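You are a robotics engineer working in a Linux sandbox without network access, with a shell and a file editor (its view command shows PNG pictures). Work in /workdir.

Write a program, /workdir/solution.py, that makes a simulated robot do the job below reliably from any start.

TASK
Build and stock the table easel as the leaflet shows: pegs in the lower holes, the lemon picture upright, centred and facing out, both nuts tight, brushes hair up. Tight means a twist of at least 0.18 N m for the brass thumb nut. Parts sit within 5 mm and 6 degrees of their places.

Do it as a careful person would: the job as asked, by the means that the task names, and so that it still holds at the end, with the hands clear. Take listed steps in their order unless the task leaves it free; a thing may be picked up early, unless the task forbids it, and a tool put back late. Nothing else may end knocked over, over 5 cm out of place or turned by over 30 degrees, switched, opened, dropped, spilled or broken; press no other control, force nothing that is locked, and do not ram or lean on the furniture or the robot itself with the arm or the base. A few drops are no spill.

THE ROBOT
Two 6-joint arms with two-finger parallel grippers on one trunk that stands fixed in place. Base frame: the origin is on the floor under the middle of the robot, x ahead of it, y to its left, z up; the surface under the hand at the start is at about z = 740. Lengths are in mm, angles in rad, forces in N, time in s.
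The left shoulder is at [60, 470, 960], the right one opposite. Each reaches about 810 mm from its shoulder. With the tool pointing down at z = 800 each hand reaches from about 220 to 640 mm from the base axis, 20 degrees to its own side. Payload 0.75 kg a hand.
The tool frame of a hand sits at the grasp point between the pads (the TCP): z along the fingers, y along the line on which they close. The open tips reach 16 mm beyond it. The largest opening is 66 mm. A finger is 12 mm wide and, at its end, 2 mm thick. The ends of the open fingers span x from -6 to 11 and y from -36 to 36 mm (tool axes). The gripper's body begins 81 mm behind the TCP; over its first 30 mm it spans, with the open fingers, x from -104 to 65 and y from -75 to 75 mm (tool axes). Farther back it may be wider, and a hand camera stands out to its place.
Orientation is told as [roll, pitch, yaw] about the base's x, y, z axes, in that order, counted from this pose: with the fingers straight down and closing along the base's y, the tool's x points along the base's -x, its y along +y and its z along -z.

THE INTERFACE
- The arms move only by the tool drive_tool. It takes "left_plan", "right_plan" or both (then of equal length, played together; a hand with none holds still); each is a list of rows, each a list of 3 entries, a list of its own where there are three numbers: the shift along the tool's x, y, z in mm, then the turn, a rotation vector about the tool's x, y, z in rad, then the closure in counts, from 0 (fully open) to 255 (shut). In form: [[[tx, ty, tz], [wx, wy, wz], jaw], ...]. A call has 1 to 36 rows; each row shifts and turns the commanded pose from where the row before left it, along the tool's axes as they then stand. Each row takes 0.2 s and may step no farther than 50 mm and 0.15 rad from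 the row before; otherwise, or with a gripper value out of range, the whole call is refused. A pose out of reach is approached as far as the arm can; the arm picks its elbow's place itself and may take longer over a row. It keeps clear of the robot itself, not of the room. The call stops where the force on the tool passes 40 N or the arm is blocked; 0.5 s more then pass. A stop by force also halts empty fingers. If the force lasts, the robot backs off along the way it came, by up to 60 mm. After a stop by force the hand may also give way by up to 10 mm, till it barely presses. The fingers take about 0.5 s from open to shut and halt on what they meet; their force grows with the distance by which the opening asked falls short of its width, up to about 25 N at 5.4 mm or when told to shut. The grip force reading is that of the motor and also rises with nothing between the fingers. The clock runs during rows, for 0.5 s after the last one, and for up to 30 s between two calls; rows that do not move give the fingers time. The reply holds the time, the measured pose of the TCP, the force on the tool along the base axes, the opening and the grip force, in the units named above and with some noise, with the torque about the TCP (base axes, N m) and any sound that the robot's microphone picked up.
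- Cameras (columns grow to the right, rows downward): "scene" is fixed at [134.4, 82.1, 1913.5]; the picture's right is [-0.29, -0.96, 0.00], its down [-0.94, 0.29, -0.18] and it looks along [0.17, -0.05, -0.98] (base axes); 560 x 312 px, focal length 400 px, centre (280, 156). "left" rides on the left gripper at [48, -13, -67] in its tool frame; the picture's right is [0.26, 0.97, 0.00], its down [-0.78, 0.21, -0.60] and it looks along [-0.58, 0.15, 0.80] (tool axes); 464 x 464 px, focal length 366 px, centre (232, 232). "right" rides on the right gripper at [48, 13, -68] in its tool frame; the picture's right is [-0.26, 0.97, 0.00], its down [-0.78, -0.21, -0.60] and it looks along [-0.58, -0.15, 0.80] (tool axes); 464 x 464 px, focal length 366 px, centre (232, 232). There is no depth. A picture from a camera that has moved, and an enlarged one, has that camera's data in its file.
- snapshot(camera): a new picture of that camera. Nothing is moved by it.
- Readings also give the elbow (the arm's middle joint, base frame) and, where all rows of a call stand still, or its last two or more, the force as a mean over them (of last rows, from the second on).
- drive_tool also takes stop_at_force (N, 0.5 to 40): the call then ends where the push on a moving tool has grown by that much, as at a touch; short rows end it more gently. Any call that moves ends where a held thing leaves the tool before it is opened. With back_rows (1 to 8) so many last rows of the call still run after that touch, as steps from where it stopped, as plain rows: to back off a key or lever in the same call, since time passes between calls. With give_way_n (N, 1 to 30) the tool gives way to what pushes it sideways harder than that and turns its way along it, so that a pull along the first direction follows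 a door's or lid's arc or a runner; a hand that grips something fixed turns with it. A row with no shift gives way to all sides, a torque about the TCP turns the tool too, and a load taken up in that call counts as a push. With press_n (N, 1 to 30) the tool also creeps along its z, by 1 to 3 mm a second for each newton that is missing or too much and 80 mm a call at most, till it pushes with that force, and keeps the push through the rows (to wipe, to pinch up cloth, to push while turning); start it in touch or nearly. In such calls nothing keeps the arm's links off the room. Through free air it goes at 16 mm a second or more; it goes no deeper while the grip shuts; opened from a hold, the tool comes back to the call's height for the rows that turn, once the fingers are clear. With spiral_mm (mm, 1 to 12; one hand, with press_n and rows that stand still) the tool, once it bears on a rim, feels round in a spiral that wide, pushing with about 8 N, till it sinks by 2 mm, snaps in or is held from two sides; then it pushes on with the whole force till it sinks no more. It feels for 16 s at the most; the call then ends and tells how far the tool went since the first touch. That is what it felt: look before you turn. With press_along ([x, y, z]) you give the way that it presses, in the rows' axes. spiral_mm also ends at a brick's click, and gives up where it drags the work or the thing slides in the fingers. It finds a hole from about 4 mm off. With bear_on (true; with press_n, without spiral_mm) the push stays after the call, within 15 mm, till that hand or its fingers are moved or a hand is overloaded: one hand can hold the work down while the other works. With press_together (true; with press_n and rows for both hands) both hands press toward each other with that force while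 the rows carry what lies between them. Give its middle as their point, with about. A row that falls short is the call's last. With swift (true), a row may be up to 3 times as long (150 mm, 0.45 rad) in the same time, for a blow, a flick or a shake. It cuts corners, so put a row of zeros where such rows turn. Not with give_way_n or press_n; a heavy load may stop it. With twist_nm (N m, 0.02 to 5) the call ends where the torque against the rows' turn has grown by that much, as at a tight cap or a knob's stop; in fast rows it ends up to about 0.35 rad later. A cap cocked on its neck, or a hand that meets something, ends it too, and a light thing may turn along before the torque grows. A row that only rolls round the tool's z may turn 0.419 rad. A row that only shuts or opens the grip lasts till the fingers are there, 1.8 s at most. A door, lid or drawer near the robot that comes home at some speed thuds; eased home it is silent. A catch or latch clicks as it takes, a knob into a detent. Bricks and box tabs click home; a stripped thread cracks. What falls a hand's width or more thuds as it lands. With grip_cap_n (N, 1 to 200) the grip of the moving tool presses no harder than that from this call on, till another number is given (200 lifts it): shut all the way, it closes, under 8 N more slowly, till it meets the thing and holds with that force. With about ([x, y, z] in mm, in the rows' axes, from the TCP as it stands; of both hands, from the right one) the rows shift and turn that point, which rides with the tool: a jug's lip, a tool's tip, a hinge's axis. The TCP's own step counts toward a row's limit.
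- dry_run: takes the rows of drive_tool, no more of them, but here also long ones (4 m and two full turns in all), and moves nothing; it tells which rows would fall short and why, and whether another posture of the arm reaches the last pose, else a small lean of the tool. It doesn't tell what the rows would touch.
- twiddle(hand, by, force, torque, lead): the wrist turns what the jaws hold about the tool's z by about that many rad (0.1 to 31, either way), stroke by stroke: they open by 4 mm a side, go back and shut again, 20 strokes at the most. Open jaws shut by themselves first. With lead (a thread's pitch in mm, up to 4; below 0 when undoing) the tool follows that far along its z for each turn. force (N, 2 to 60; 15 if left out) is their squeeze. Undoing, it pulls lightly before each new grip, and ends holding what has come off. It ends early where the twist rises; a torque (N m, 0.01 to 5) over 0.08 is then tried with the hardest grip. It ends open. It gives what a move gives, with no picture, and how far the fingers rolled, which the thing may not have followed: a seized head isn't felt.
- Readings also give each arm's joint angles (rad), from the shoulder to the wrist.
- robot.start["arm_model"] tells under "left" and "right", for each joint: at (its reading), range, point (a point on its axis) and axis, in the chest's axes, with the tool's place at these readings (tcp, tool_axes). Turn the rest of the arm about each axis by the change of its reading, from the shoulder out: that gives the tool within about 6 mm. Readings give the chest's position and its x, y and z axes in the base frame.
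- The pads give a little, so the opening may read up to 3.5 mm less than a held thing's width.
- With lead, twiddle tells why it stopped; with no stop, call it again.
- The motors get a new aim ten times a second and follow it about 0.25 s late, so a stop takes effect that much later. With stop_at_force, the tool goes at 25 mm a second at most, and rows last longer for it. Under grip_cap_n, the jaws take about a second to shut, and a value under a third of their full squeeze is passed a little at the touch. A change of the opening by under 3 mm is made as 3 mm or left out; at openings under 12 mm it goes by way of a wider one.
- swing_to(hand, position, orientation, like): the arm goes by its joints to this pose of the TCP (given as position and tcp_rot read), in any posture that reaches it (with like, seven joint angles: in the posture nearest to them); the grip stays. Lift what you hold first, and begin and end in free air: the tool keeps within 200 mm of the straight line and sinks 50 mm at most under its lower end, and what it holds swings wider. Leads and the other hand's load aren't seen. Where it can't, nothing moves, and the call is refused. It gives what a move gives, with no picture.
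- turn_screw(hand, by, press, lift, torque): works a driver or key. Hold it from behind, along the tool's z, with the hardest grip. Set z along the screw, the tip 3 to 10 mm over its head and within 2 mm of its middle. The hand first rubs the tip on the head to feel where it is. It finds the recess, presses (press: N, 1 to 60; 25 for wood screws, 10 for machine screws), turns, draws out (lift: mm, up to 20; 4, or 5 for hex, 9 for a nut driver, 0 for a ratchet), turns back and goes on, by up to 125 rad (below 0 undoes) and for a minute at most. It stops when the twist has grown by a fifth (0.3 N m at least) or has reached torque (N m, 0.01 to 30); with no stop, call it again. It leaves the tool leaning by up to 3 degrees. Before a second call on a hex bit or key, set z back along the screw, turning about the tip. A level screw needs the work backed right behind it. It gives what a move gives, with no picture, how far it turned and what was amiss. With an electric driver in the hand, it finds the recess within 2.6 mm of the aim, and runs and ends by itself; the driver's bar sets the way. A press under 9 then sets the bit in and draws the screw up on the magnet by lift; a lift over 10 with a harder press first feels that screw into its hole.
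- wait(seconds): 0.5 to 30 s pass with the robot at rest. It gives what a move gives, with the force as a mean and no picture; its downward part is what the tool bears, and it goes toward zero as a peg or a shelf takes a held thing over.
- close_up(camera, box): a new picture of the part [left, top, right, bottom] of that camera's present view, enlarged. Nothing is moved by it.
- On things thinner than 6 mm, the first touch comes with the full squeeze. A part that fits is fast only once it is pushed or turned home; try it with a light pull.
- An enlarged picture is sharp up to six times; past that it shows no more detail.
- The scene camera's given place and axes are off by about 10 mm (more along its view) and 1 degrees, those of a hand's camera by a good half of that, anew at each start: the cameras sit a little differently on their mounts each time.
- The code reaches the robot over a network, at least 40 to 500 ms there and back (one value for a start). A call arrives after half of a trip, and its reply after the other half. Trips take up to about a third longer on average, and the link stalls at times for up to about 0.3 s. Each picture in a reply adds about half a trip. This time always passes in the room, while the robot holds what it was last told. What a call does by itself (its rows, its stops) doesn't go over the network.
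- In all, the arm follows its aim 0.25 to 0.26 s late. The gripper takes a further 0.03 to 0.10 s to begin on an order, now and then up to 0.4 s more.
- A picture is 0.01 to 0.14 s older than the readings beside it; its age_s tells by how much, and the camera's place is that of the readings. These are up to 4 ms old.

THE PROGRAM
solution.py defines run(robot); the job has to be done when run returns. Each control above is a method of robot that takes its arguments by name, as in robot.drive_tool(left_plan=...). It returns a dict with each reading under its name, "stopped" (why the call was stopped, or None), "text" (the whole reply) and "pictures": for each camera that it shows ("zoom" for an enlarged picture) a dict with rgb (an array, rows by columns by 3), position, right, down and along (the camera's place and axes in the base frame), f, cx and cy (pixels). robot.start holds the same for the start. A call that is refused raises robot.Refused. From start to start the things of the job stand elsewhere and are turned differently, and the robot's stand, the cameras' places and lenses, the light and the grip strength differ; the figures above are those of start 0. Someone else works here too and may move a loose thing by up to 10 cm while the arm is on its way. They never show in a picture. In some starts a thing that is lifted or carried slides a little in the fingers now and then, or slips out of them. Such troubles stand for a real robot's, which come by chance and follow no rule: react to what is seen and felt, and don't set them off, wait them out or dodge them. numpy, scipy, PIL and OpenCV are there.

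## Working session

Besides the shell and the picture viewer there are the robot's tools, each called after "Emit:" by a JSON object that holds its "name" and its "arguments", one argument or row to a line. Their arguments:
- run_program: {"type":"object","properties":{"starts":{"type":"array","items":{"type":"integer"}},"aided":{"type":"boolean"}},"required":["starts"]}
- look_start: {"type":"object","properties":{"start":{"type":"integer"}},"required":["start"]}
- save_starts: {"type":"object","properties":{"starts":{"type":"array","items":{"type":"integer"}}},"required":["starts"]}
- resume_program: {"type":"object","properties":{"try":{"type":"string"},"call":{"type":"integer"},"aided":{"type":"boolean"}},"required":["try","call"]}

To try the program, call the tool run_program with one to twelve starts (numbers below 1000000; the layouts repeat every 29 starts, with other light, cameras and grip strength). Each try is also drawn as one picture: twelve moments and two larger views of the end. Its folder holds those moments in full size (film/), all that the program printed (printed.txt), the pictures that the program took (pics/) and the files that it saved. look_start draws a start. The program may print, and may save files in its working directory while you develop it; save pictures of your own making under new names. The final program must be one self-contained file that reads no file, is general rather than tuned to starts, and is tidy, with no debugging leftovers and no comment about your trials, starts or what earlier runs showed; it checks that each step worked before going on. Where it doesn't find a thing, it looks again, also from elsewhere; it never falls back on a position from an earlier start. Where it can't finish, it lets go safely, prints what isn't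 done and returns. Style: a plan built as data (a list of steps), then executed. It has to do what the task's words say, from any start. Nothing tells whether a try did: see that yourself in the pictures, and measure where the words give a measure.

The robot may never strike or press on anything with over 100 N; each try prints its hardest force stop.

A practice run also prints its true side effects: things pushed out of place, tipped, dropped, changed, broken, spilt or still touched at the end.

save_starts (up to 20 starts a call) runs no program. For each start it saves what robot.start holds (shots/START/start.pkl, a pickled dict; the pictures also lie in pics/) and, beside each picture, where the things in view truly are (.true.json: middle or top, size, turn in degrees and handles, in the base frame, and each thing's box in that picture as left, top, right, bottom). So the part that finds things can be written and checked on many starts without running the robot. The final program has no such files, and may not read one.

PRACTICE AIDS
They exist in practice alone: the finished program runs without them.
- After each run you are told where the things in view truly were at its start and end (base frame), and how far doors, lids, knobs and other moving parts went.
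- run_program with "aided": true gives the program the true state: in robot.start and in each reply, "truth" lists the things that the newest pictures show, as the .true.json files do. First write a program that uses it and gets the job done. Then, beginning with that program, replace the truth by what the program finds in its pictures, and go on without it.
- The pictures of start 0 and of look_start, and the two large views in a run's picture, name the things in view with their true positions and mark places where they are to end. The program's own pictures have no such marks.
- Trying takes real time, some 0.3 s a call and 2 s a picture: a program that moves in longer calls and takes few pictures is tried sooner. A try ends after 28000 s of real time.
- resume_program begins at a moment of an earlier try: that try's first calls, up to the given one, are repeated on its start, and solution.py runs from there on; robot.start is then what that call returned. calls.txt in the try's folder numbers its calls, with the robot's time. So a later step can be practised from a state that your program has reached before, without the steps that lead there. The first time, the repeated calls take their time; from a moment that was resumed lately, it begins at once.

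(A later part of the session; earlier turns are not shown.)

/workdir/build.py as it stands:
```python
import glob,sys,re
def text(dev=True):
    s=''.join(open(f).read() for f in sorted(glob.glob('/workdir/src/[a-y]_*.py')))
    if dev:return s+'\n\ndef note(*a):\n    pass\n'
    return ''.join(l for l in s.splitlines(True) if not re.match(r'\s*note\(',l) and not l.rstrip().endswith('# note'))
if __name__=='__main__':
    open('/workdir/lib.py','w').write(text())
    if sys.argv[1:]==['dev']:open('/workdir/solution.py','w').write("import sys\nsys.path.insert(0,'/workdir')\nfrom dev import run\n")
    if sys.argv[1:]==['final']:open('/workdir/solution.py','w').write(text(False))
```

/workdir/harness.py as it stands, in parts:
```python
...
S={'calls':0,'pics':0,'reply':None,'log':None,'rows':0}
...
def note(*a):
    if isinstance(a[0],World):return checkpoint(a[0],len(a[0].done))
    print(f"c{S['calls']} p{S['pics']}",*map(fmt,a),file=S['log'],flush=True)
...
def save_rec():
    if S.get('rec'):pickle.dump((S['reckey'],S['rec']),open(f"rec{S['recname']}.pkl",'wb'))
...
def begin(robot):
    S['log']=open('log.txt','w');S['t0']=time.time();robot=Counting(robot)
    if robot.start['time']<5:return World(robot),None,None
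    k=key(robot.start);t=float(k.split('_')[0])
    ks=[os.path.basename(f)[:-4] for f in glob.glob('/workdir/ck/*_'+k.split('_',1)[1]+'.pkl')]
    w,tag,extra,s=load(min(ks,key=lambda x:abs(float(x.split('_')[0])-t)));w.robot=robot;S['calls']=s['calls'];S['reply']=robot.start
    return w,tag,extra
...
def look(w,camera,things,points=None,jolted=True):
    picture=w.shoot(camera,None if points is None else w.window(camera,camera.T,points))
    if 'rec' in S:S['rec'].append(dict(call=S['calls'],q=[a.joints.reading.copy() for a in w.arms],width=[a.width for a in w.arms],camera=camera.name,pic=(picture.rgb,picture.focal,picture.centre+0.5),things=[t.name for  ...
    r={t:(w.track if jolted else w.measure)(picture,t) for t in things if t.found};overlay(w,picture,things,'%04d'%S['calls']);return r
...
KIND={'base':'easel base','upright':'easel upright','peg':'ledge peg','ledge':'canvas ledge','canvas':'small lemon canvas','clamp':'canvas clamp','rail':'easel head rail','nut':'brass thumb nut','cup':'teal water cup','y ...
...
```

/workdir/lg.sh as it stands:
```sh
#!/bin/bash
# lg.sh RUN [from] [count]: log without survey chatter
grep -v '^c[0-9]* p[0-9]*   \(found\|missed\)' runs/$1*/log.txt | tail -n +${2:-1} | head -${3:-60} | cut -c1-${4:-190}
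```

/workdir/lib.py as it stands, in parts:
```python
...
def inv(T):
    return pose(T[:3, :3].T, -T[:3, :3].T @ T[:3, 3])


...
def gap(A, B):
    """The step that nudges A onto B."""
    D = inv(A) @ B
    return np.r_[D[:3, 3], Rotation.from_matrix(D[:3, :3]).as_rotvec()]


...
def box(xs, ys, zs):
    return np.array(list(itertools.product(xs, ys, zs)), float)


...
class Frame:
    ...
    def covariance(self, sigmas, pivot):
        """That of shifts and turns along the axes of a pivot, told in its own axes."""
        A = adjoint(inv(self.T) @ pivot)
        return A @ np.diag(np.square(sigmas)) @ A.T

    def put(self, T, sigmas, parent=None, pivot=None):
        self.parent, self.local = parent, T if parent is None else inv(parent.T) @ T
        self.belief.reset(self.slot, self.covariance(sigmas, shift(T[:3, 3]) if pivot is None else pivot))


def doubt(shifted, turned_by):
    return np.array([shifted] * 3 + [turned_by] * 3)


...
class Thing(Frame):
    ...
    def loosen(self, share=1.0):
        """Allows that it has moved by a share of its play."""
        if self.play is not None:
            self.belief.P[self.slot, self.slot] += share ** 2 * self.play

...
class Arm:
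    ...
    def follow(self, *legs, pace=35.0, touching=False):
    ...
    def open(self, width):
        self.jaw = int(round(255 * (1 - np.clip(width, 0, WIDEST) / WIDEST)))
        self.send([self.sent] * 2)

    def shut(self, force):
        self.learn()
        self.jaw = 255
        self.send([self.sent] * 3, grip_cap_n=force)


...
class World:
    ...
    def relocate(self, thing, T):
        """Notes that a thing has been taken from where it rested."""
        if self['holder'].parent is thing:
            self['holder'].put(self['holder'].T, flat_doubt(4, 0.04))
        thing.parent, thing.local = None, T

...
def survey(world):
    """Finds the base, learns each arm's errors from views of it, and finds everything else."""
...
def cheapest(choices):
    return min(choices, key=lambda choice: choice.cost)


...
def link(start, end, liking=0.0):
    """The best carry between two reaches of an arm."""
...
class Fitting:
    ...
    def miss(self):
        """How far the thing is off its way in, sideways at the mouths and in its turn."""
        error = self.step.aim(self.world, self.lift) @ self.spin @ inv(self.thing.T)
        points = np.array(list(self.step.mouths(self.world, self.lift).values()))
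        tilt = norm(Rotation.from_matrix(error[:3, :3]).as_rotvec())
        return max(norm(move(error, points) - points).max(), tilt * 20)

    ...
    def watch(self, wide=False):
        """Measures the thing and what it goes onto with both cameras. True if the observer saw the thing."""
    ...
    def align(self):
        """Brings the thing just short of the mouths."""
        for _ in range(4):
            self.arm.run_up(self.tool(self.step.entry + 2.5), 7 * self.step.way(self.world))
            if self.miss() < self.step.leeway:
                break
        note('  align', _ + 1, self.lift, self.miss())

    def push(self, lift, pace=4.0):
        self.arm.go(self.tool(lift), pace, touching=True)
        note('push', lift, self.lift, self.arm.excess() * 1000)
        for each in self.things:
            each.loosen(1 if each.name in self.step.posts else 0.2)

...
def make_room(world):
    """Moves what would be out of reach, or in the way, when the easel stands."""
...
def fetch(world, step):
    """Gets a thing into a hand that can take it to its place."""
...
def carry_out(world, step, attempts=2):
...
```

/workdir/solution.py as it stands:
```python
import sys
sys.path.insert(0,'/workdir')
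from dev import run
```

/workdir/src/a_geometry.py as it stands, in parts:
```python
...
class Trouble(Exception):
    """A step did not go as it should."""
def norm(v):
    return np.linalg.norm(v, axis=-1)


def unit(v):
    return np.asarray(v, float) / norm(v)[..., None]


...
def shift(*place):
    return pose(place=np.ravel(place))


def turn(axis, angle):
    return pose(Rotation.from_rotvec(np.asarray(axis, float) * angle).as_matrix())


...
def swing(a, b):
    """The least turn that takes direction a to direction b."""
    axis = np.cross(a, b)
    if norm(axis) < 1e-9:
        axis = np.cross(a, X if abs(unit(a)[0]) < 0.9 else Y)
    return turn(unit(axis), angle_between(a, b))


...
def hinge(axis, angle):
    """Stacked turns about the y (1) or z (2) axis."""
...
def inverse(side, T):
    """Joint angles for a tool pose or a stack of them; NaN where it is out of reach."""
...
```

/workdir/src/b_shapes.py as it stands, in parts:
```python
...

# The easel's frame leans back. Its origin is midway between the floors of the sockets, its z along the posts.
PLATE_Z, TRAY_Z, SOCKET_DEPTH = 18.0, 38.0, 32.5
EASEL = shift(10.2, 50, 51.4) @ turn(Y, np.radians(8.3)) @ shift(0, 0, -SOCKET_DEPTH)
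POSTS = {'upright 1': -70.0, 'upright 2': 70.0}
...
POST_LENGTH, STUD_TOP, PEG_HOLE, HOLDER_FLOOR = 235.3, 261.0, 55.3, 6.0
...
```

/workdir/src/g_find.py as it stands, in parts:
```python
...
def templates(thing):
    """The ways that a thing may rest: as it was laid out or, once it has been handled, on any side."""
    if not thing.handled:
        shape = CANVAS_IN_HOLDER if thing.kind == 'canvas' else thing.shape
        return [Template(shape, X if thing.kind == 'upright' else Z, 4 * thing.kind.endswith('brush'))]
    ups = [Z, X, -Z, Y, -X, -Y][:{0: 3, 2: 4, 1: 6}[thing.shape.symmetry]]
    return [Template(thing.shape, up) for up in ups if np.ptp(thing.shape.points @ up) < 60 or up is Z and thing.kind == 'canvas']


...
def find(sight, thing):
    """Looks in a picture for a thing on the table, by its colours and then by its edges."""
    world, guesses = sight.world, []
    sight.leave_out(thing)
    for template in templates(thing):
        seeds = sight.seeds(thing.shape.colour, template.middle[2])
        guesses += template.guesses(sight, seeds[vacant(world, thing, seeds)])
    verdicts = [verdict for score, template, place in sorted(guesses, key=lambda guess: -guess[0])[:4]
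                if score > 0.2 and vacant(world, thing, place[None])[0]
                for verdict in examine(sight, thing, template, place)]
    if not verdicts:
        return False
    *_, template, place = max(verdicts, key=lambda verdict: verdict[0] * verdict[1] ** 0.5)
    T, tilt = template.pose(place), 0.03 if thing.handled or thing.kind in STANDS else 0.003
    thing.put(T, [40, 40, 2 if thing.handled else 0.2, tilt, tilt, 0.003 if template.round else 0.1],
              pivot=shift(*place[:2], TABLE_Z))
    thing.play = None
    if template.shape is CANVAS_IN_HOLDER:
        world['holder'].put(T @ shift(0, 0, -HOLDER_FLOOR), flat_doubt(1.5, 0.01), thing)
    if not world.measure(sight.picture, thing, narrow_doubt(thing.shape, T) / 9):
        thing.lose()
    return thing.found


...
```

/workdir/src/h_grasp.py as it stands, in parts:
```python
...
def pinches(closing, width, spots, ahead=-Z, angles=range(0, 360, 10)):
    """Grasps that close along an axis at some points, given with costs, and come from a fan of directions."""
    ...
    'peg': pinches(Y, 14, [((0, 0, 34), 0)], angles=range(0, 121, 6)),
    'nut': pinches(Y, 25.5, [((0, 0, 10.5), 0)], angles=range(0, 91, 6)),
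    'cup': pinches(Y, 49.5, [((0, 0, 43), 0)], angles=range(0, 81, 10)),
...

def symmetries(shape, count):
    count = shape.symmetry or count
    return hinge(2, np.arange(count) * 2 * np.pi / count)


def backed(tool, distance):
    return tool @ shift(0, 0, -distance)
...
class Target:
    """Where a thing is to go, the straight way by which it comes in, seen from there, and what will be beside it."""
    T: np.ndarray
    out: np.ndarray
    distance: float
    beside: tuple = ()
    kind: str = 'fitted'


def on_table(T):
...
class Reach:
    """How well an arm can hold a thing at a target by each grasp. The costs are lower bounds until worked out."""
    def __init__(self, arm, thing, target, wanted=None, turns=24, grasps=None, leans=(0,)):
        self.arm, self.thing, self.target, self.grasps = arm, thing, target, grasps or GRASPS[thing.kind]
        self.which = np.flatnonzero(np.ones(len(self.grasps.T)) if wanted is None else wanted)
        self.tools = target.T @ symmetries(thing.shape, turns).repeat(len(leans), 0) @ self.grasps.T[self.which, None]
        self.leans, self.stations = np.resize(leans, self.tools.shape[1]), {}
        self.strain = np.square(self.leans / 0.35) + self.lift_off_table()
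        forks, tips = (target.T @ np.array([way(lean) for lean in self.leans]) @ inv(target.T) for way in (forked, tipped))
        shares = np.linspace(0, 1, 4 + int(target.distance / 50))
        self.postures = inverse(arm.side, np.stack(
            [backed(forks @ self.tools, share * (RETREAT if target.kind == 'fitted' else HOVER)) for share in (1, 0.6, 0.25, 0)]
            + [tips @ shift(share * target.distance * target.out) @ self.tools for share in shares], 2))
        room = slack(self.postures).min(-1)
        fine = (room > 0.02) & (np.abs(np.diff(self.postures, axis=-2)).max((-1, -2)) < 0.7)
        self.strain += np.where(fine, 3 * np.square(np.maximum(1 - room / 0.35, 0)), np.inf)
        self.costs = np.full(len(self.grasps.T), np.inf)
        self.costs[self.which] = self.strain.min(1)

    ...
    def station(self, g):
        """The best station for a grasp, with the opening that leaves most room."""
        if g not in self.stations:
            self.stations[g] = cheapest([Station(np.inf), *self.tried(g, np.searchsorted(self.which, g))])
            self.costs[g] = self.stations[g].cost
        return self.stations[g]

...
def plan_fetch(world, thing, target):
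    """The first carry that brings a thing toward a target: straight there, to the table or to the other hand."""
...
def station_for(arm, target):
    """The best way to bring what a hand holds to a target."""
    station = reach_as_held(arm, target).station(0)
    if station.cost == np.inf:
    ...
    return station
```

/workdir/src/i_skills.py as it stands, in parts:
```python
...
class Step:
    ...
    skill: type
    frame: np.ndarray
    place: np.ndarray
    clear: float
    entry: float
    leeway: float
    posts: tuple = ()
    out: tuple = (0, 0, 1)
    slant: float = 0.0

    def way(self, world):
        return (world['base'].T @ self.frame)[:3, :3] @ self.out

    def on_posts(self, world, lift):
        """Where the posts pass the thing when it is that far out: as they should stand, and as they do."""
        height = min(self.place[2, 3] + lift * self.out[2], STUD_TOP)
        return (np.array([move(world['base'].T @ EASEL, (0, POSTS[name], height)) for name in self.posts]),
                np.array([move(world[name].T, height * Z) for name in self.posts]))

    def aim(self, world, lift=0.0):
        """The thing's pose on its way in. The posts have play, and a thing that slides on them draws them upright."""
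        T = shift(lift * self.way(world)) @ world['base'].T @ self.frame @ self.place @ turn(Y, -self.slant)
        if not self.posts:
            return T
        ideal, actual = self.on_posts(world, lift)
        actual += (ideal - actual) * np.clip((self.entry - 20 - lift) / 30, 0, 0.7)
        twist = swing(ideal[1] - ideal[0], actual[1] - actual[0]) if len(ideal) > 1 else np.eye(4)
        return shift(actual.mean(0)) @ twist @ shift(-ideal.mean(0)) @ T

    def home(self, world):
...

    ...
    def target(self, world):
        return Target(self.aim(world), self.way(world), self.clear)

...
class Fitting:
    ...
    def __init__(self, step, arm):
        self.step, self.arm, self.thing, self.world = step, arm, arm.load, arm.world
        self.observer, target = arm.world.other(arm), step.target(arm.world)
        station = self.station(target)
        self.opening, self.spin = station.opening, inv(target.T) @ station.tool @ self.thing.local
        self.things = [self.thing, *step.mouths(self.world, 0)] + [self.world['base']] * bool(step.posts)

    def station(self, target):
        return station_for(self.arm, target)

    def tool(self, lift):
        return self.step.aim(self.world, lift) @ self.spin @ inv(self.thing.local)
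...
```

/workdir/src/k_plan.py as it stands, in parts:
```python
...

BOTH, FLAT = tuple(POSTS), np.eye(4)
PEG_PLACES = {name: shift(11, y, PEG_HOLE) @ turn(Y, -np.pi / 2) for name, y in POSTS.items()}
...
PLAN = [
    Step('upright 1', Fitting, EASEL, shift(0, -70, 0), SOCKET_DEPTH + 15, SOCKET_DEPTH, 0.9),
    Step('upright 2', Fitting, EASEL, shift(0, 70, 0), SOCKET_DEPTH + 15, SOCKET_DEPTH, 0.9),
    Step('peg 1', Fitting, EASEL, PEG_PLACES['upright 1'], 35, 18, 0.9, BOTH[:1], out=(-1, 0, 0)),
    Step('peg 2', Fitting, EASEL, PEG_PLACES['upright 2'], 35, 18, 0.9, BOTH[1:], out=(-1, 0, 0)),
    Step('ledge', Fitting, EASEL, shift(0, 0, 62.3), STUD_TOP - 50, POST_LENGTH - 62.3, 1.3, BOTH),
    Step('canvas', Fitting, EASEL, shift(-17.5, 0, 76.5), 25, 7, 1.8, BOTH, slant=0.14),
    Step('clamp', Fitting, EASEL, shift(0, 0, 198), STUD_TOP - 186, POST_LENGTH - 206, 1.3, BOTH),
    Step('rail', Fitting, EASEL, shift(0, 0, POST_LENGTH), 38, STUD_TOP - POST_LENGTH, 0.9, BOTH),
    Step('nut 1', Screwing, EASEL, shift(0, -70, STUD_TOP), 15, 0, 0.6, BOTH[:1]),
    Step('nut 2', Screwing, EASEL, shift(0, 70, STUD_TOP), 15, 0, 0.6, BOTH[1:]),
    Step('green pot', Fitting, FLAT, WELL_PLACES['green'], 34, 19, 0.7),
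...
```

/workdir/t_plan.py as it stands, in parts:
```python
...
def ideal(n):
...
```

```bash
cd /workdir; ./lg.sh 030 1 200 170
```

```text
c236 p0 CHECKPOINT 3 t=479.1 479.1_0.56_0.96 rows 0 wall 1 cpu 1
c236 p0 blocked [peg 2]
c236 p0 take canvas right 0.00 lean 0.00 open 44.00 pad (-0.00 0.00 114.00) along (-0.00 0.34 -0.94) table
c241 p1 hover True 0.63 (0.60 0.60 -0.18 0.00 0.00 0.00)
c243 p2 near True 0.89 (0.53 0.55 -0.16 0.00 0.00 0.00)
c245 p2 at (0.60 -0.78 -0.32 -0.00 -0.00 0.00)
c246 p2 shut 15.10 16.00 (0.37 -0.98 0.72 0.00 -0.00 0.00)
c248 p3 held True 0.68 15.10 (0.49 -0.25 0.61 0.01 -0.89 -0.28)
c256 p4 down (-1.44 -1.12 0.07 -0.00 0.00 0.00)
c259 p5 left False 0.31 (0.00 0.00 0.00 0.00 0.00 0.00)
c259 p5 twins nut 1 (0.10 0.10 4.20 4.22)
c260 p5 CHECKPOINT 3 t=545.0 545.0_-0.89_-0.03 rows 159 wall 87 cpu 18
c260 p5 STEP peg 2
c260 p5 take peg 2 right 5.65 lean 0 open 42.00 pad (-0.00 0.00 34.00) along (0.53 0.53 -0.67) table
c264 p6 hover True 1.00 (0.01 0.01 -0.00 0.00 0.00 0.00)
c266 p7 near True 0.96 (-0.02 0.00 0.01 0.00 0.00 0.00)
c270 p7 at (-1.12 -1.73 1.11 0.00 -0.00 -0.00)
c271 p7 shut 13.00 14.00 (-0.42 -0.88 1.27 -0.00 -0.00 0.00)
c273 p8 held True 0.97 13.00 (-2.52 -1.02 4.72 -0.32 2.54 0.54)
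c281 p9 down (-0.66 1.28 1.45 0.00 -0.00 -0.00)
c284 p10 left True 0.97 (1.90 0.40 0.12 -0.00 -0.00 0.00)
c285 p10 CHECKPOINT 3 t=606.5 606.5_-0.89_0.57 rows 362 wall 160 cpu 21
c285 p10 take peg 2 left 0.00 lean 0 open 42.00 pad (-0.00 0.00 34.00) along (-0.80 -0.14 -0.59) fitted
c291 p11 hover True 0.91 (0.39 0.20 -0.25 -0.00 -0.00 -0.00)
c293 p12 near True 0.95 (0.39 0.18 -0.25 0.00 -0.00 -0.00)
c297 p12 at (-2.89 1.00 -1.34 -0.00 -0.01 0.00)
c298 p12 shut 13.00 14.00 (-0.82 0.44 -1.09 -0.00 0.00 -0.00)
c300 p13 held True 0.86 13.00 (-1.51 0.22 -1.16 -0.21 0.60 -0.02)
c301 p13 CHECKPOINT 3 t=642.9 642.9_0.96_-0.91 rows 473 wall 194 cpu 23
c304 p14 views 30 (0.39 0.49 0.49 0.57)
c308 p17 watch lift 34.7 miss 2.38 (-1.39 1.41 0.00 -0.15 1.37 -0.25) [[0.66 0.81 0.81] [0.59 0.84 0.95] [0.81 0.84 0.77]]
c309 p17   align 1 20.85 0.39
c311 p19 watch lift 20.6 miss 0.29 (-0.29 0.14 0.00 -0.03 -0.19 -0.16) [[0.80 0.75 0.93] [0.82 0.79 0.69]]
c312 p19 push 12.50 13.60 (-1.58 1.40 -0.16 -2.93 -6.79 1.05)
c314 p21 watch lift 14.2 miss 0.49 (-0.43 0.11 0.00 0.64 0.70 -0.33) [[0.68 0.85 0.95] [0.89 0.76 0.59]]
c315 p21 push 0.24 1.60 (-2.56 -0.83 -0.12 -5.57 -2.91 9.21)
c318 p24 watch lift 0.7 miss 0.55 (0.41 -0.38 0.00 -0.37 -1.33 -0.75) [[- 0.86 0.88] [0.83 0.80 0.92] [0.58 0.80 0.65]]
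c323 p27 watch lift 0.6 miss 0.57 (0.30 -0.37 0.00 -0.38 -1.34 -0.81) [[0.76 0.72 0.88] [0.97 0.74 0.95] [0.57 0.85 0.45]]
c323 p27 astray peg 2 [0.68 1.42]
c324 p27 CHECKPOINT 4 t=677.3 677.3_0.71_1.14 rows 563 wall 247 cpu 28
c324 p27 STEP ledge
c324 p27 take ledge left 10.13 lean 0 open 66.00 pad (-10.00 -0.00 10.01) along (0.00 0.00 -1.00) table
c328 p28 hover True 0.70 (0.78 -0.02 0.17 0.00 -0.00 -0.00)
c330 p29 near True 0.76 (0.76 0.06 0.15 0.00 -0.00 -0.00)
c334 p29 at (1.93 0.33 1.26 -0.00 0.00 -0.00)
c335 p29 shut 51.10 52.00 (1.84 0.12 1.27 -0.00 0.00 -0.00)
c337 p30 held True 0.72 51.10 (1.31 0.09 0.87 -0.01 0.27 -0.16)
c341 p31 down (-0.64 -0.64 -1.67 0.00 0.00 -0.00)
c344 p32 left True 0.71 (1.54 -0.44 -0.09 0.00 0.00 -0.00)
c345 p32 CHECKPOINT 4 t=727.7 727.7_-0.22_-0.92 rows 712 wall 296 cpu 34
c345 p32 take ledge left 4.95 lean 0 open 66.00 pad (-10.00 96.00 11.13) along (0.00 -0.77 -0.64) fitted
c349 p33 hover True 0.95 (2.05 1.19 -0.07 -0.00 0.00 0.00)
c351 p34 near True 0.97 (2.09 0.98 -0.08 -0.00 -0.00 0.00)
c354 p34 at (-0.97 0.33 0.14 0.00 0.00 0.00)
c355 p34 shut 51.50 52.00 (-0.67 0.09 0.38 0.00 0.00 0.00)
c357 p35 held True 0.95 51.50 (-0.69 0.17 0.22 0.14 0.06 0.04)
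c358 p35 CHECKPOINT 4 t=753.3 753.3_-0.78_-0.92 rows 788 wall 319 cpu 35
c361 p36 views 30 (0.57 0.59 0.60 0.64)
c366 p40 watch lift 205.7 miss 6.48 (-0.84 -6.28 -0.37 0.39 0.92 0.66) [[0.53 0.38 0.86 1.00] [0.67 0.57 - -] [0.98 - 0.70 -] [0.95 0.63 0.67 0.96]]
c369 p40   align 3 174.60 1.06
c372 p43 watch lift 174.7 miss 2.76 (-1.89 -0.40 -0.36 0.13 -0.00 -0.64) [[0.77 0.53 - -] [0.67 - 0.89 -] [0.98 0.55 0.87 0.90]]
c374 p43   align 2 175.26 0.87
c375 p43 push 167.50 167.91 (-0.45 -1.84 4.46 1.69 -2.32 -1.35)
c378 p46 watch lift 168.1 miss 1.71 (-0.47 -1.25 -0.36 0.14 -0.13 -0.47) [[0.93 0.54 - -] [0.96 - 0.96 -] [0.95 0.54 0.82 0.86]]
c379 p46 push 154.06 155.05 (-1.76 -2.93 6.36 -0.70 -1.81 -3.35)
c383 p50 watch lift 155.0 miss 1.73 (-0.09 -1.41 -0.33 -0.27 0.07 -0.67) [[1.00 0.46 0.85 -] [1.00 0.61 0.54 -] [0.99 - 0.85 -] [0.96 0.47 0.58 0.89]]
c384 p50 push 126.95 127.76 (1.39 0.24 2.22 0.39 -3.17 -1.68)
c388 p54 watch lift 126.6 miss 1.99 (1.21 1.18 0.01 0.15 0.13 0.31) [[0.82 0.40 0.85 -] [0.94 0.64 0.95 -] [0.92 - 0.94 -] [0.99 0.58 0.76 0.82]]
c389 p54 push 98.61 98.04 (-2.15 -2.62 1.28 -1.61 -1.15 -4.47)
c393 p58 watch lift 97.6 miss 0.83 (-0.23 -0.77 0.00 0.15 0.25 0.03) [[0.87 0.76 0.69 -] [0.90 0.77 0.88 -] [0.91 - 0.97 -] [0.91 0.67 0.71 0.84]]
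c394 p58 push 69.60 68.37 (-2.65 0.80 -2.04 3.61 1.36 -2.85)
c398 p62 watch lift 68.8 miss 1.78 (-0.85 -1.54 0.00 0.08 0.12 0.03) [[0.88 0.44 0.54 -] [0.83 0.62 0.79 -] [0.74 - 0.82 -] [0.93 0.55 0.73 0.74]]
c399 p62 push 40.80 40.06 (-0.38 1.38 -1.88 3.62 -0.14 -7.54)
c403 p66 watch lift 40.5 miss 0.85 (-0.57 -0.09 0.00 0.23 0.21 0.18) [[0.94 0.25 0.69 -] [0.96 0.64 0.89 -] [0.96 0.63 0.89 -] [0.94 0.74 0.67 0.66]]
c404 p66 push 12.45 12.93 (-0.07 2.49 -1.40 1.11 0.96 -5.36)
c408 p70 watch lift 12.0 miss 0.86 (-0.75 0.04 0.00 0.16 0.37 0.07) [[1.00 0.21 0.79 -] [0.97 0.17 0.80 -] [0.95 - 0.83 -] [0.84 0.95 0.64 0.65]]
c409 p70 push -2 -0.30 (-0.13 -0.69 2.98 -4.94 -0.39 1.53)
c413 p74 watch lift 0.3 miss 2.10 (1.36 -1.37 0.00 -0.29 -0.33 0.16) [[0.91 0.22 0.59 -] [0.94 0.86 0.84 -] [1.00 - 0.71 -] [0.95 0.44 0.97 0.45]]
c419 p78 watch lift 0.4 miss 1.68 (1.09 -1.20 0.00 -0.11 -2.02 -0.08) [[0.92 0.42 0.66 -] [0.94 0.90 0.88 -] [0.94 - 0.81 -] [0.84 0.61 0.92 0.69]]
c419 p78 astray ledge [1.38 2.04]
c420 p78 CHECKPOINT 5 t=838.1 838.1_0.07_0.65 rows 1000 wall 454 cpu 48
c420 p78 STEP canvas
c420 p78 take canvas right 5.48 lean 0 open 44.00 pad (0.00 -78.00 100.00) along (-0.00 0.87 -0.50) fitted
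c424 p79 hover True 0.72 (0.08 0.23 -0.05 0.00 0.00 0.00)
c426 p80 near True 0.63 (0.12 0.31 -0.04 0.00 0.00 0.00)
c427 p80 at (-0.45 -0.26 0.80 0.00 -0.00 0.00)
c428 p80 shut 15.10 16.00 (-0.45 -0.26 0.80 0.00 -0.00 0.00)
c430 p81 held True 0.96 15.10 (1.05 0.87 -1.08 0.58 0.29 0.26)
c431 p81 CHECKPOINT 5 t=857.8 857.8_-0.87_-0.39 rows 1057 wall 470 cpu 49
c436 p82 views 30 (0.59 0.60 0.61 0.63)
c442 p86 watch lift 24.8 miss 4.62 (-3.88 -0.39 0.55 -0.50 -0.22 0.61) [[0.87 0.79 0.59 0.81] [0.70 0.60 - -] [0.45 - 0.47 -] [0.90 0.96 0.65 0.69]]
c443 p86   align 1 8.14 0.50
c446 p89 watch lift 7.5 miss 1.01 (-0.34 0.82 0.05 -0.12 -0.06 0.14) [[0.53 0.93 - -] [0.87 - 0.92 1.00] [0.78 1.00 0.81 0.72]]
c447 p89 push 1.50 4.66 (-2.08 -3.04 11.93 -1.61 -5.19 -3.53)
c448 p89   align 1 9.59 0.59
c451 p92 watch lift 8.8 miss 1.94 (1.71 -0.13 -0.24 0.18 0.01 -0.18) [[0.49 0.96 - -] [0.78 - 0.97 1.00] [0.64 1.00 0.81 0.74]]
c453 p92   align 2 7.13 1.09
c454 p92 push 1.50 1.73 (0.14 -2.21 2.48 -3.21 -0.51 0.72)
c457 p95 watch lift 3.0 miss 2.02 (-0.76 1.77 0.10 0.30 -0.21 0.01) [[0.14 1.00 - 1.00] [0.99 - 0.93 0.75] [0.78 0.97 0.43 0.69]]
c458 p95 push -2 0.25 (-1.35 3.92 -0.27 0.60 -2.93 -4.15)
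c462 p99 watch lift -1.5 miss 1.75 (-1.07 0.31 0.15 -0.28 0.19 0.48) [[0.81 0.86 0.68 0.82] [0.07 0.95 - 0.93] [0.99 - 0.91 0.54] [0.76 0.94 0.66 0.73]]
c468 p103 watch lift -1.4 miss 3.87 (-1.09 -0.90 0.16 -0.25 9.53 -0.95) [[0.77 0.87 0.86 0.81] [0.74 0.93 - 0.89] [- - 0.93 0.57] [0.55 0.93 - 0.76]]
c468 p103 astray canvas [1.71 1.84]
c469 p103 CHECKPOINT 6 t=917.4 917.4_1.29_0.60 rows 1226 wall 549 cpu 55
c469 p103 STEP clamp
c469 p103 take clamp right 6.20 lean 0 open 66.00 pad (-8.50 0.00 13.00) along (-0.00 0.00 -1.00) table
c473 p104 hover True 0.80 (-0.01 0.08 0.00 0.00 0.00 0.00)
c475 p105 near True 0.76 (-0.00 0.08 -0.01 -0.00 0.00 -0.00)
c479 p105 at (0.32 -0.88 -0.68 -0.00 0.00 0.00)
c480 p105 shut 48.20 49.00 (0.19 -0.61 -0.67 -0.00 -0.00 -0.00)
c482 p106 held True 0.70 48.20 (0.04 -0.22 -0.52 0.19 0.20 -0.03)
c488 p107 down (0.31 -1.32 -0.22 -0.01 0.00 -0.00)
c491 p108 left True 0.86 (-0.20 1.03 0.06 0.00 0.00 0.00)
c492 p108 CHECKPOINT 6 t=970.4 970.4_-0.88_0.82 rows 1393 wall 609 cpu 58
c492 p108 take clamp left 2.20 lean 0 open 66.00 pad (-8.50 14.00 13.00) along (0.00 -0.77 -0.64) fitted
c498 p109 hover True 0.96 (-0.06 -0.17 -0.20 -0.00 -0.00 0.00)
c500 p110 near True 0.87 (-0.04 -0.12 -0.19 -0.00 -0.00 0.00)
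c503 p110 at (-0.63 0.18 -0.28 0.00 -0.00 -0.00)
c504 p110 shut 48.20 49.00 (-1.07 -0.08 -0.38 0.00 -0.00 -0.00)
c506 p111 held - - 48.20 (-1.07 0.00 -0.38 -0.00 -0.06 0.00)
c507 p111 CHECKPOINT 6 t=1002.4 1002.4_1.02_-0.92 rows 1498 wall 642 cpu 59
c510 p112 views 30 (1.18 1.20 1.21 1.22)
c515 p116 watch lift 72.1 miss 6.75 (4.36 4.64 -0.13 0.16 0.55 -0.49) [[0.83 0.59 0.64 -] [0.61 0.63 - -] [0.71 - 0.64 -] [- - - -]]
c516 p116   align 1 29.87 0.42
c519 p119 watch lift 31.7 miss 0.78 (-0.54 -0.47 -0.13 0.18 -0.14 0.03) [[0.97 0.56 - -] [0.97 - 0.88 -] [- 0.64 - -]]
c520 p119 push 23.80 22.74 (-1.45 7.02 -12.48 3.08 -0.45 -1.91)
c523 p122 watch lift 21.9 miss 1.91 (-1.11 0.17 -0.14 0.32 0.32 0.63) [[0.97 0.73 - -] [0.93 - 1.00 -] [- 0.58 - -]]
c524 p122 push 7.88 8.35 (0.86 3.24 -5.88 -3.61 4.11 -4.23)
c528 p126 watch lift 7.3 miss 0.87 (0.25 -0.35 -0.12 -0.23 0.37 -0.35) [[0.83 0.32 - -] [0.66 0.65 - -] [0.65 - - -] [- 0.50 0.92 -]]
c529 p126 push -2 7.16 (2.56 11.66 3.06 -9.89 -1.12 -0.99)
c533 p130 watch lift 6.9 miss 1.49 (0.35 -0.51 -0.11 -0.96 -0.44 -0.12) [[0.84 0.25 - -] [0.66 0.60 - -] [0.60 - - -] [- 0.46 0.94 -]]
c534 p130 push -0.09 3.64 (3.56 5.97 -1.37 -5.20 -3.53 2.73)
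c538 p134 watch lift 3.2 miss 1.42 (-0.24 -0.02 -0.05 -0.90 0.65 0.46) [[0.80 0.33 - -] [0.60 0.61 - -] [0.87 - - -] [0.53 0.47 0.87 -]]
c539 p134 push -2 -0.73 (2.40 3.83 -4.70 -5.55 -3.31 -6.81)
c543 p138 watch lift -0.0 miss 1.05 (-0.12 0.86 -0.00 0.37 -0.11 0.23) [[0.86 0.33 - -] [0.87 0.73 - -] [0.97 - - -] [- 0.50 0.96 -]]
c549 p142 watch lift -0.7 miss 2.78 (2.44 0.26 0.01 0.12 1.56 -0.26) [[0.78 0.29 0.36 -] [0.94 0.76 - -] [0.91 - 0.40 -] [0.76 0.17 0.23 -]]
c549 p142 astray clamp [2.82 1.60]
c550 p142 CHECKPOINT 7 t=1053.3 1053.3_0.23_1.18 rows 1626 wall 756 cpu 64
c550 p142 STEP rail
c550 p142 take rail left 6.71 lean 0 open 52.00 pad (-0.02 -0.00 10.50) along (0.00 0.00 -1.00) table
c555 p143 hover True 1.00 (0.01 0.04 0.00 0.00 -0.00 -0.00)
c557 p144 near True 1.00 (0.00 0.03 0.00 -0.00 -0.00 -0.00)
c561 p144 at (-1.77 0.80 -1.97 0.00 -0.00 0.00)
c562 p144 shut 22.70 24.00 (-3.15 1.22 -1.98 -0.00 -0.01 0.00)
c564 p145 held True 0.98 22.70 (-3.03 -0.13 -2.19 0.01 0.18 0.08)
c571 p146 down (-0.41 -1.79 -1.33 0.00 0.00 -0.00)
c574 p147 left True 1.00 (-1.47 -0.33 0.00 -0.00 0.00 -0.02)
c575 p147 CHECKPOINT 7 t=1110.8 1110.8_0.10_-0.90 rows 1804 wall 827 cpu 68
c575 p147 take rail left 1.95 lean 0 open 52.00 pad (0.00 -9.00 11.21) along (-0.00 0.77 -0.64) fitted
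c579 p148 hover True 0.88 (-1.48 -2.34 12.38 -3.14 0.01 -0.01)
c579 p148 TROUBLE the rail is not where it was
c579 p148 Traceback (most recent call last):
  File "/workdir/dev.py", line 11, in run
    note('STEP',step.thing);carry_out(w,step,1);note(w)
                            ~~~~~~~~~^^^^^^^^^^
  File "/workdir/lib.py", line 2126, in carry_out
    raise Trouble(f'the {step.thing} could not be put in its place')
lib.Trouble: the rail could not be put in its place
```

View /workdir/runs/030_start4/film.png

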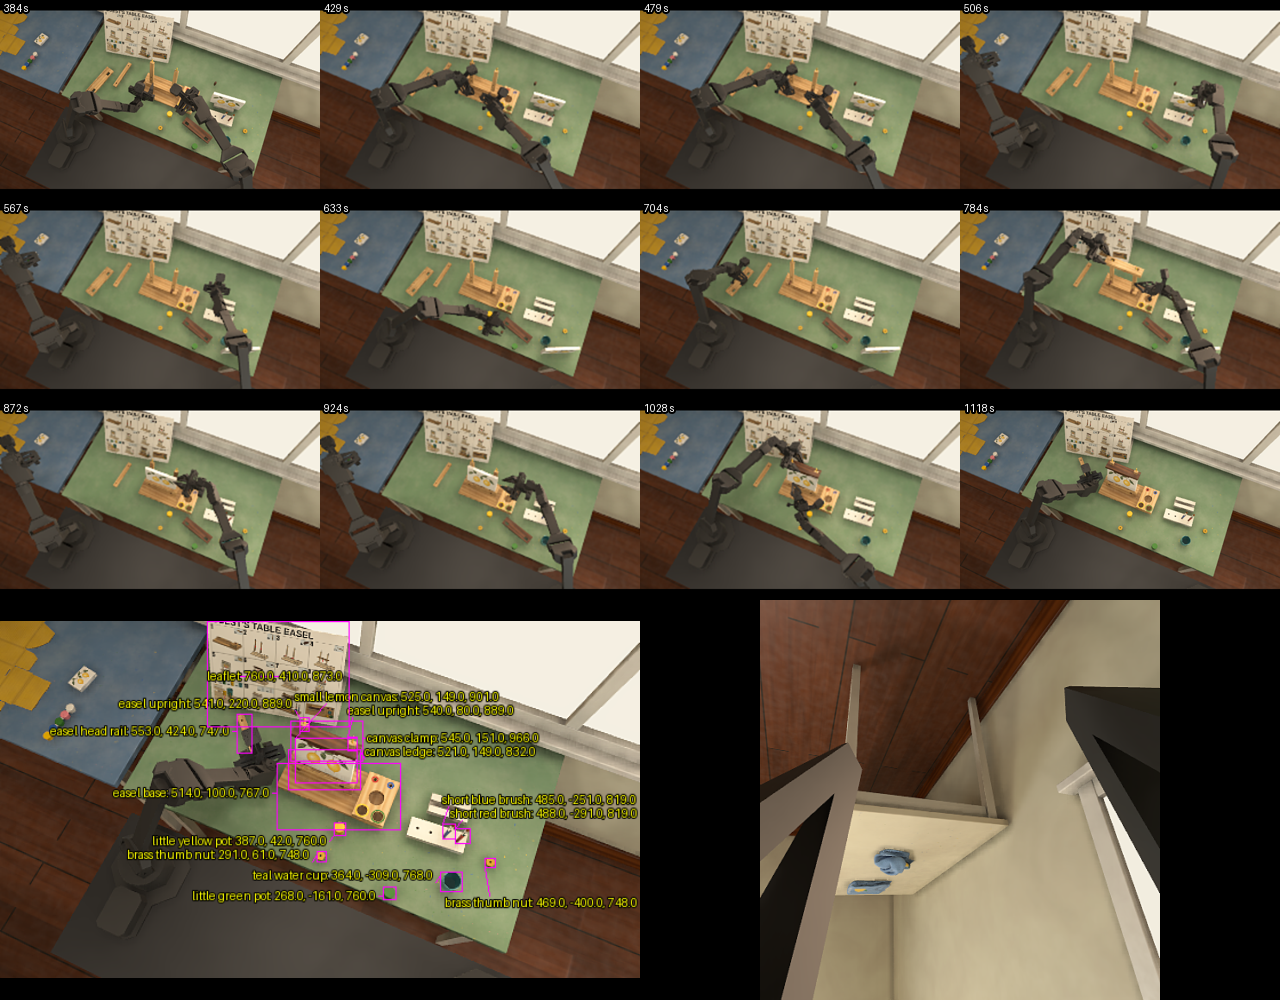

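```bash
cd /workdir; python3 - <<'E'
p='src/g_find.py';s=open(p).read()
s=s.replace("""    ups = [Z, X, -Z, Y, -X, -Y][:{0: 3, 2: 4, 1: 6}[thing.shape.symmetry]]
""","""    ups = [Z, X, -Z, Y, -X, -Y][:2 if thing.kind == 'rail' else {0: 3, 2: 4, 1: 6}[thing.shape.symmetry]]
""")
s=s.replace("""    thing.put(T, [40, 40,""","""    if thing.found and template.shape is thing.shape:
        T = min(T @ symmetries(thing.shape, 72), key=lambda alike: norm(gap(alike, thing.T)[3:]))
    thing.put(T, [40, 40,""")
open(p,'w').write(s)
p='src/h_grasp.py';s=open(p).read()
sym='''def symmetries(shape, count):
    count = shape.symmetry or count
    return hinge(2, np.arange(count) * 2 * np.pi / count)


'''
s=s.replace(sym,'')
s=s.replace("""    kind: str = 'fitted'
""","""    kind: str = 'fitted'
    stroke: float = 0.0
""").replace('''seen from there, and what will be beside it."""''','''seen from there, what will be beside
    it, and how far it is to be turned clockwise there."""''')
s=s.replace("""            + [tips @ shift(share * target.distance * target.out) @ self.tools for share in shares], 2))""","""            + [tips @ shift(share * target.distance * target.out) @ self.tools for share in shares]
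            + [target.T @ turn(Z, -angle) @ inv(target.T) @ self.tools for angle in np.arange(target.stroke, 0, -0.2)[::-1]], 2))""")
s=s.replace("'nut': pinches(Y, 25.5, [((0, 0, 10.5), 0)], angles=range(0, 91, 6)),","'nut': pinches(Y, 25.5, [((0, 0, 13), 0)], angles=range(0, 91, 6)),")
open(p,'w').write(s)
p='src/b_shapes.py';s=open(p).read()
s=s.replace("# The easel's frame leans back.",sym+"# The easel's frame leans back.")
open(p,'w').write(s)
p='src/i_skills.py';s=open(p).read()
s=s.replace("""in leaning forward by the slant.\"\"\"""","""in leaning forward by the slant, and then turned by the stroke.\"\"\"""").replace("    slant: float = 0.0\n","    slant: float = 0.0\n    stroke: float = 0.0\n")
s=s.replace("return (world['base'].T @ self.frame)[:3, :3] @ self.out","return (world['base'].T @ self.frame)[:3, :3] @ unit(self.out)")
s=s.replace("return Target(self.aim(world), self.way(world), self.clear)","return Target(self.aim(world), self.way(world), self.clear, stroke=self.stroke)")
s=s.replace("""        twist = swing(ideal[1] - ideal[0], actual[1] - actual[0]) if len(ideal) > 1 else np.eye(4)
""","""        if len(self.posts) > 1:
            twist = swing(ideal[1] - ideal[0], actual[1] - actual[0])
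        else:
            twist = swing((world['base'].T @ EASEL)[:3, 2], world[self.posts[0]].T[:3, 2])
""")
s=s.replace("""        station = self.station(target)
""","""        station = station_for(arm, target)
""").replace("""    def station(self, target):
        return station_for(self.arm, target)

""","")
open(p,'w').write(s)
p='src/k_plan.py';s=open(p).read()
s=s.replace("shift(-17.5, 0, 76.5), 25, 7, 1.8, BOTH, slant=0.14)","shift(-15.5, 0, 76.5), 25, 7, 1.8, BOTH, out=(-0.25, 0, 1), slant=0.14)")
s=s.replace("shift(0, -70, STUD_TOP), 15, 0, 0.6, BOTH[:1])","shift(0, -70, RAIL_TOP), 27, STUD_TOP - RAIL_TOP, 0.6, BOTH[:1], stroke=1.4)")
s=s.replace("shift(0, 70, STUD_TOP), 15, 0, 0.6, BOTH[1:])","shift(0, 70, RAIL_TOP), 27, STUD_TOP - RAIL_TOP, 0.6, BOTH[1:], stroke=1.4)")
s=s.replace("BOTH, FLAT = tuple(POSTS), np.eye(4)","BOTH, FLAT, RAIL_TOP = tuple(POSTS), np.eye(4), POST_LENGTH + 13.8")
open(p,'w').write(s)
E
cat > /tmp/a.py <<'E'
import sys;sys.path.insert(0,'/workdir')
from t_plan import *
for n in (0,4,5,8,11,12,15,16):
    w=ideal(n)
    for step in PLAN[:8]:w.relocate(w[step.thing],step.home(w))
    for step in PLAN[8:10]:
        out=[]
        for arm in w.arms:
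            for st in (5,4,3,2.4,1.8,1.4,1.0,.6):
                r=Reach(arm,w[step.thing],replace(step.target(w),distance=0,stroke=st),turns=36)
                c=np.array([r.station(g).cost for g in range(len(r.costs))])
                if c.min()<4.5:out.append(f'{arm.name} {st} cost {c.min():.1f} tilt {c.argmin()//2*6}');break
        r=Reach(w.arms[0],w[step.thing],step.target(w));ok=[g//2*6 for g in range(len(r.costs)) if r.station(g).cost<np.inf]
        print(n,w['base'].T[:2,3],step.thing,out,'first',sorted(set(ok)),'fetch %.1f'%plan_fetch(w,w[step.thing],step.target(w)).cost)
        w.relocate(w[step.thing],step.home(w))
E
python3 build.py dev;OMP_NUM_THREADS=1 python3 /tmp/a.py
```

```text
0 [464.  50.] nut 1 ['left 1.8 cost 2.5 tilt 54', 'right 1.4 cost 1.0 tilt 60'] first [48, 54, 60] fetch 3.4
0 [464.  50.] nut 2 ['left 2.4 cost 1.6 tilt 54'] first [18, 24, 30, 36, 42, 48, 54] fetch 5.7
4 [514. 100.] nut 1 ['left 1.8 cost 2.8 tilt 54', 'right 0.6 cost 1.8 tilt 72'] first [48, 54, 60] fetch 1.1
4 [514. 100.] nut 2 ['left 2.4 cost 1.7 tilt 54'] first [24, 30, 36, 42, 48, 54] fetch 5.4
5 [564. 150.] nut 1 ['left 1.4 cost 1.1 tilt 60'] first [54, 60] fetch 2.4
5 [564. 150.] nut 2 ['left 1.8 cost 1.1 tilt 54'] first [30, 36, 42, 48, 54, 60] fetch 5.4
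8 [514.   0.] nut 1 ['left 1.0 cost 1.5 tilt 66', 'right 1.4 cost 1.6 tilt 60'] first [] fetch inf
8 [514.   0.] nut 2 ['left 1.8 cost 1.2 tilt 54'] first [42, 48, 54, 60] fetch 5.1
11 [564.  50.] nut 1 ['left 1.0 cost 1.0 tilt 66', 'right 0.6 cost 2.1 tilt 66'] first [] fetch inf
11 [564.  50.] nut 2 ['left 1.8 cost 1.3 tilt 60'] first [48, 54, 60] fetch 5.4
12 [464. -50.] nut 1 ['left 1.0 cost 1.7 tilt 60', 'right 1.8 cost 1.1 tilt 54'] first [] fetch 2.2
12 [464. -50.] nut 2 ['left 1.8 cost 1.1 tilt 54', 'right 1.0 cost 1.7 tilt 66'] first [36, 42, 48, 54, 60] fetch 5.2
15 [614.  50.] nut 1 ['left 0.6 cost 2.7 tilt 66'] first [] fetch inf
15 [614.  50.] nut 2 ['left 1.4 cost 1.7 tilt 60'] first [] fetch inf
16 [514. 200.] nut 1 ['left 1.8 cost 1.2 tilt 54'] first [30, 36, 42, 48, 54] fetch inf
16 [514. 200.] nut 2 ['left 2.4 cost 1.4 tilt 54'] first [18, 24, 30, 36, 42, 48, 54] fetch 5.4
```

```bash
cd /workdir; cat > src/j_nuts.py <<'E'


class Screwing(Fitting):
    """A nut is turned down its stud in strokes. The hand cannot stand over the stud, so it swings round it."""

    def swing(self, angle, opening_to=None, press=0.0, pace=30.0):
        """Swings the hand about the stud, from where it is to a turn of the nut's frame."""
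        arm = self.arm
        self.angle, angles = angle, np.linspace(self.angle, angle, 25)
        home = self.step.aim(self.world, self.height - press)
        arm.follow(inverse(arm.side, home @ hinge(2, angles) @ self.grip), pace=pace, touching=True)

    def longest_stroke(self):
        target = replace(self.step.target(self.world), distance=max(self.lift, 0))
        for stroke in (2.4, 2.0, 1.7, 1.4, 1.1, 0.8, 0.5):
            reaches = [Reach(arm, self.thing, replace(target, stroke=stroke), turns=48) for arm in self.world.arms]
            best = cheapest(link(reach, reach) for reach in reaches)
            if best.cost < 5:
                return best
        raise Trouble(f'the {self.thing.name} cannot be turned')
E
cat > dev.py <<'E'
from harness import *
def tr(t):
    c=[x for x in S.get('truth') or [] if x['name']==KIND[t.kind] and norm(np.array(x['centre'])-t.middle)<40]
    return [(x['centre'],x['yaw']) for x in c]
def nut(w,step):
    f=Screwing(step,fetch(w,step));arm=f.arm;th=f.thing
    f.begin();note(w)
    for k in range(3):
        f.align();f.watch()
        if f.miss()<step.leeway:break
    note('truth',tr(th),tr(w[step.posts[0]]))
    f.push(step.entry-3,2);f.watch();note('truth',tr(th));note(w)
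    f.grip,f.angle,f.height=f.spin@inv(th.local),0,step.entry
    f.swing(-step.stroke,press=3);f.spin=f.spin@turn(Z,-step.stroke);th.loosen(.3);f.watch();note('truth',tr(th),S['reply']['text'][-600:]);note(w)
    arm.load=None;th.put(th.T,doubt(1,.02),w[step.posts[0]]);th.play=th.covariance([.2,.2,1,.005,.005,.001],th.T)
    arm.open(42);w.look(f.observer.camera,f.things,th.middle+box(*[(-28,28)]*3));note('open',f.lift,tr(th))
    for k in range(8):
        f.height=f.lift
        f.swing(0);note('back',gap(arm.T,f.step.aim(w,f.height)@f.grip));arm.shut(200);wd=arm.width
        f.swing(-step.stroke,press=1);note('turned',wd,gap(arm.T,f.step.aim(w,f.height)@turn(Z,-step.stroke)@f.grip),S['reply'][arm.name+'_wrist_torque'])
        arm.open(42);th.loosen();r=w.look(f.observer.camera,f.things,th.middle+box(*[(-28,28)]*3));note('open',r[th],th.quality,f.lift,tr(th))
    note(w)
def run(robot):
    w,tag,f=begin(robot)
    try:
        if tag is None:survey(w)
        S['rec']=[];note(w)
        if not getattr(w,'roomy',0):make_room(w);w.roomy=1;note(w)
        for step in PLAN[:8]:
            if step.thing in w.done:continue
            note('STEP',step.thing);carry_out(w,step,2);note(w)
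        nut(w,PLAN[8])
    except Exception as e:
        note(traceback.format_exc());print('FAILED',repr(e))
    save_rec()
E
python3 build.py dev; grep -n "1110.8" runs/030_start4/calls.txt
```

```text
575:575 1110.8 s wait
```

Emit:
{"name": "resume_program", "arguments": {
  "try": "030_start4",
  "call": 575,
  "aided": true
}}

```text
start 4: the program ran to its end; ended at 1445 s after 154 calls; force stops 0; side effects: none; picture: runs/031_start4/film.png
truly, at the start (base frame, mm): easel upright middle [433.0, 320.0, 747.0], turned -92.0 degrees; easel upright middle [436.0, 370.0, 747.0], turned -91.0 degrees; canvas ledge middle [417.0, 532.0, 750.0], turned 167.0 degrees; small lemon canvas middle [578.0, -238.0, 811.0], turned -85.0 degrees; canvas clamp middle [364.0, -142.0, 750.0], turned 73.0 degrees; easel head rail middle [514.0, 421.0, 747.0], turned -6.0 degrees; teal water cup middle [364.0, -309.0, 768.0], turned 74.0 degrees; little yellow pot middle [387.0, 42.0, 760.0], turned 170.0 degrees; little green pot middle [268.0, -161.0, 760.0], turned -36.0 degrees; short red brush middle [488.0, -291.0, 819.0], turned -86.0 degrees; short blue brush middle [485.0, -251.0, 819.0], turned -86.0 degrees; brass thumb nut middle [291.0, 61.0, 748.0], turned 170.0 degrees; brass thumb nut middle [469.0, -400.0, 748.0], turned 95.0 degrees; peg holder middle [484.0, -231.0, 752.0], turned -86.0 degrees; canvas holder middle [578.0, -238.0, 752.0], turned -85.0 degrees; easel base middle [514.0, 100.0, 767.0], turned -90.0 degrees
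truly, at the end (base frame, mm): easel upright middle [541.0, 80.0, 889.0], turned -90.0 degrees; easel upright middle [542.0, 220.0, 889.0], turned -90.0 degrees; canvas ledge middle [522.0, 149.0, 832.0], turned -90.0 degrees; small lemon canvas middle [527.0, 147.0, 901.0], turned -91.0 degrees; canvas clamp middle [547.0, 151.0, 965.0], turned -90.0 degrees; easel head rail middle [562.0, 151.0, 998.0], turned -90.0 degrees; teal water cup middle [364.0, -309.0, 768.0], turned 74.0 degrees; little yellow pot middle [387.0, 42.0, 760.0], turned 170.0 degrees; little green pot middle [268.0, -161.0, 760.0], turned -36.0 degrees; short red brush middle [488.0, -291.0, 819.0], turned -86.0 degrees; short blue brush middle [485.0, -251.0, 819.0], turned -86.0 degrees; brass thumb nut middle [564.0, 80.0, 1017.0], turned -73.0 degrees; brass thumb nut middle [469.0, -400.0, 748.0], turned 95.0 degrees; easel base middle [514.0, 100.0, 767.0], turned -90.0 degrees; canvas holder middle [577.0, -238.0, 752.0], turned -85.0 degrees; peg holder middle [484.0, -231.0, 752.0], turned -86.0 degrees
```

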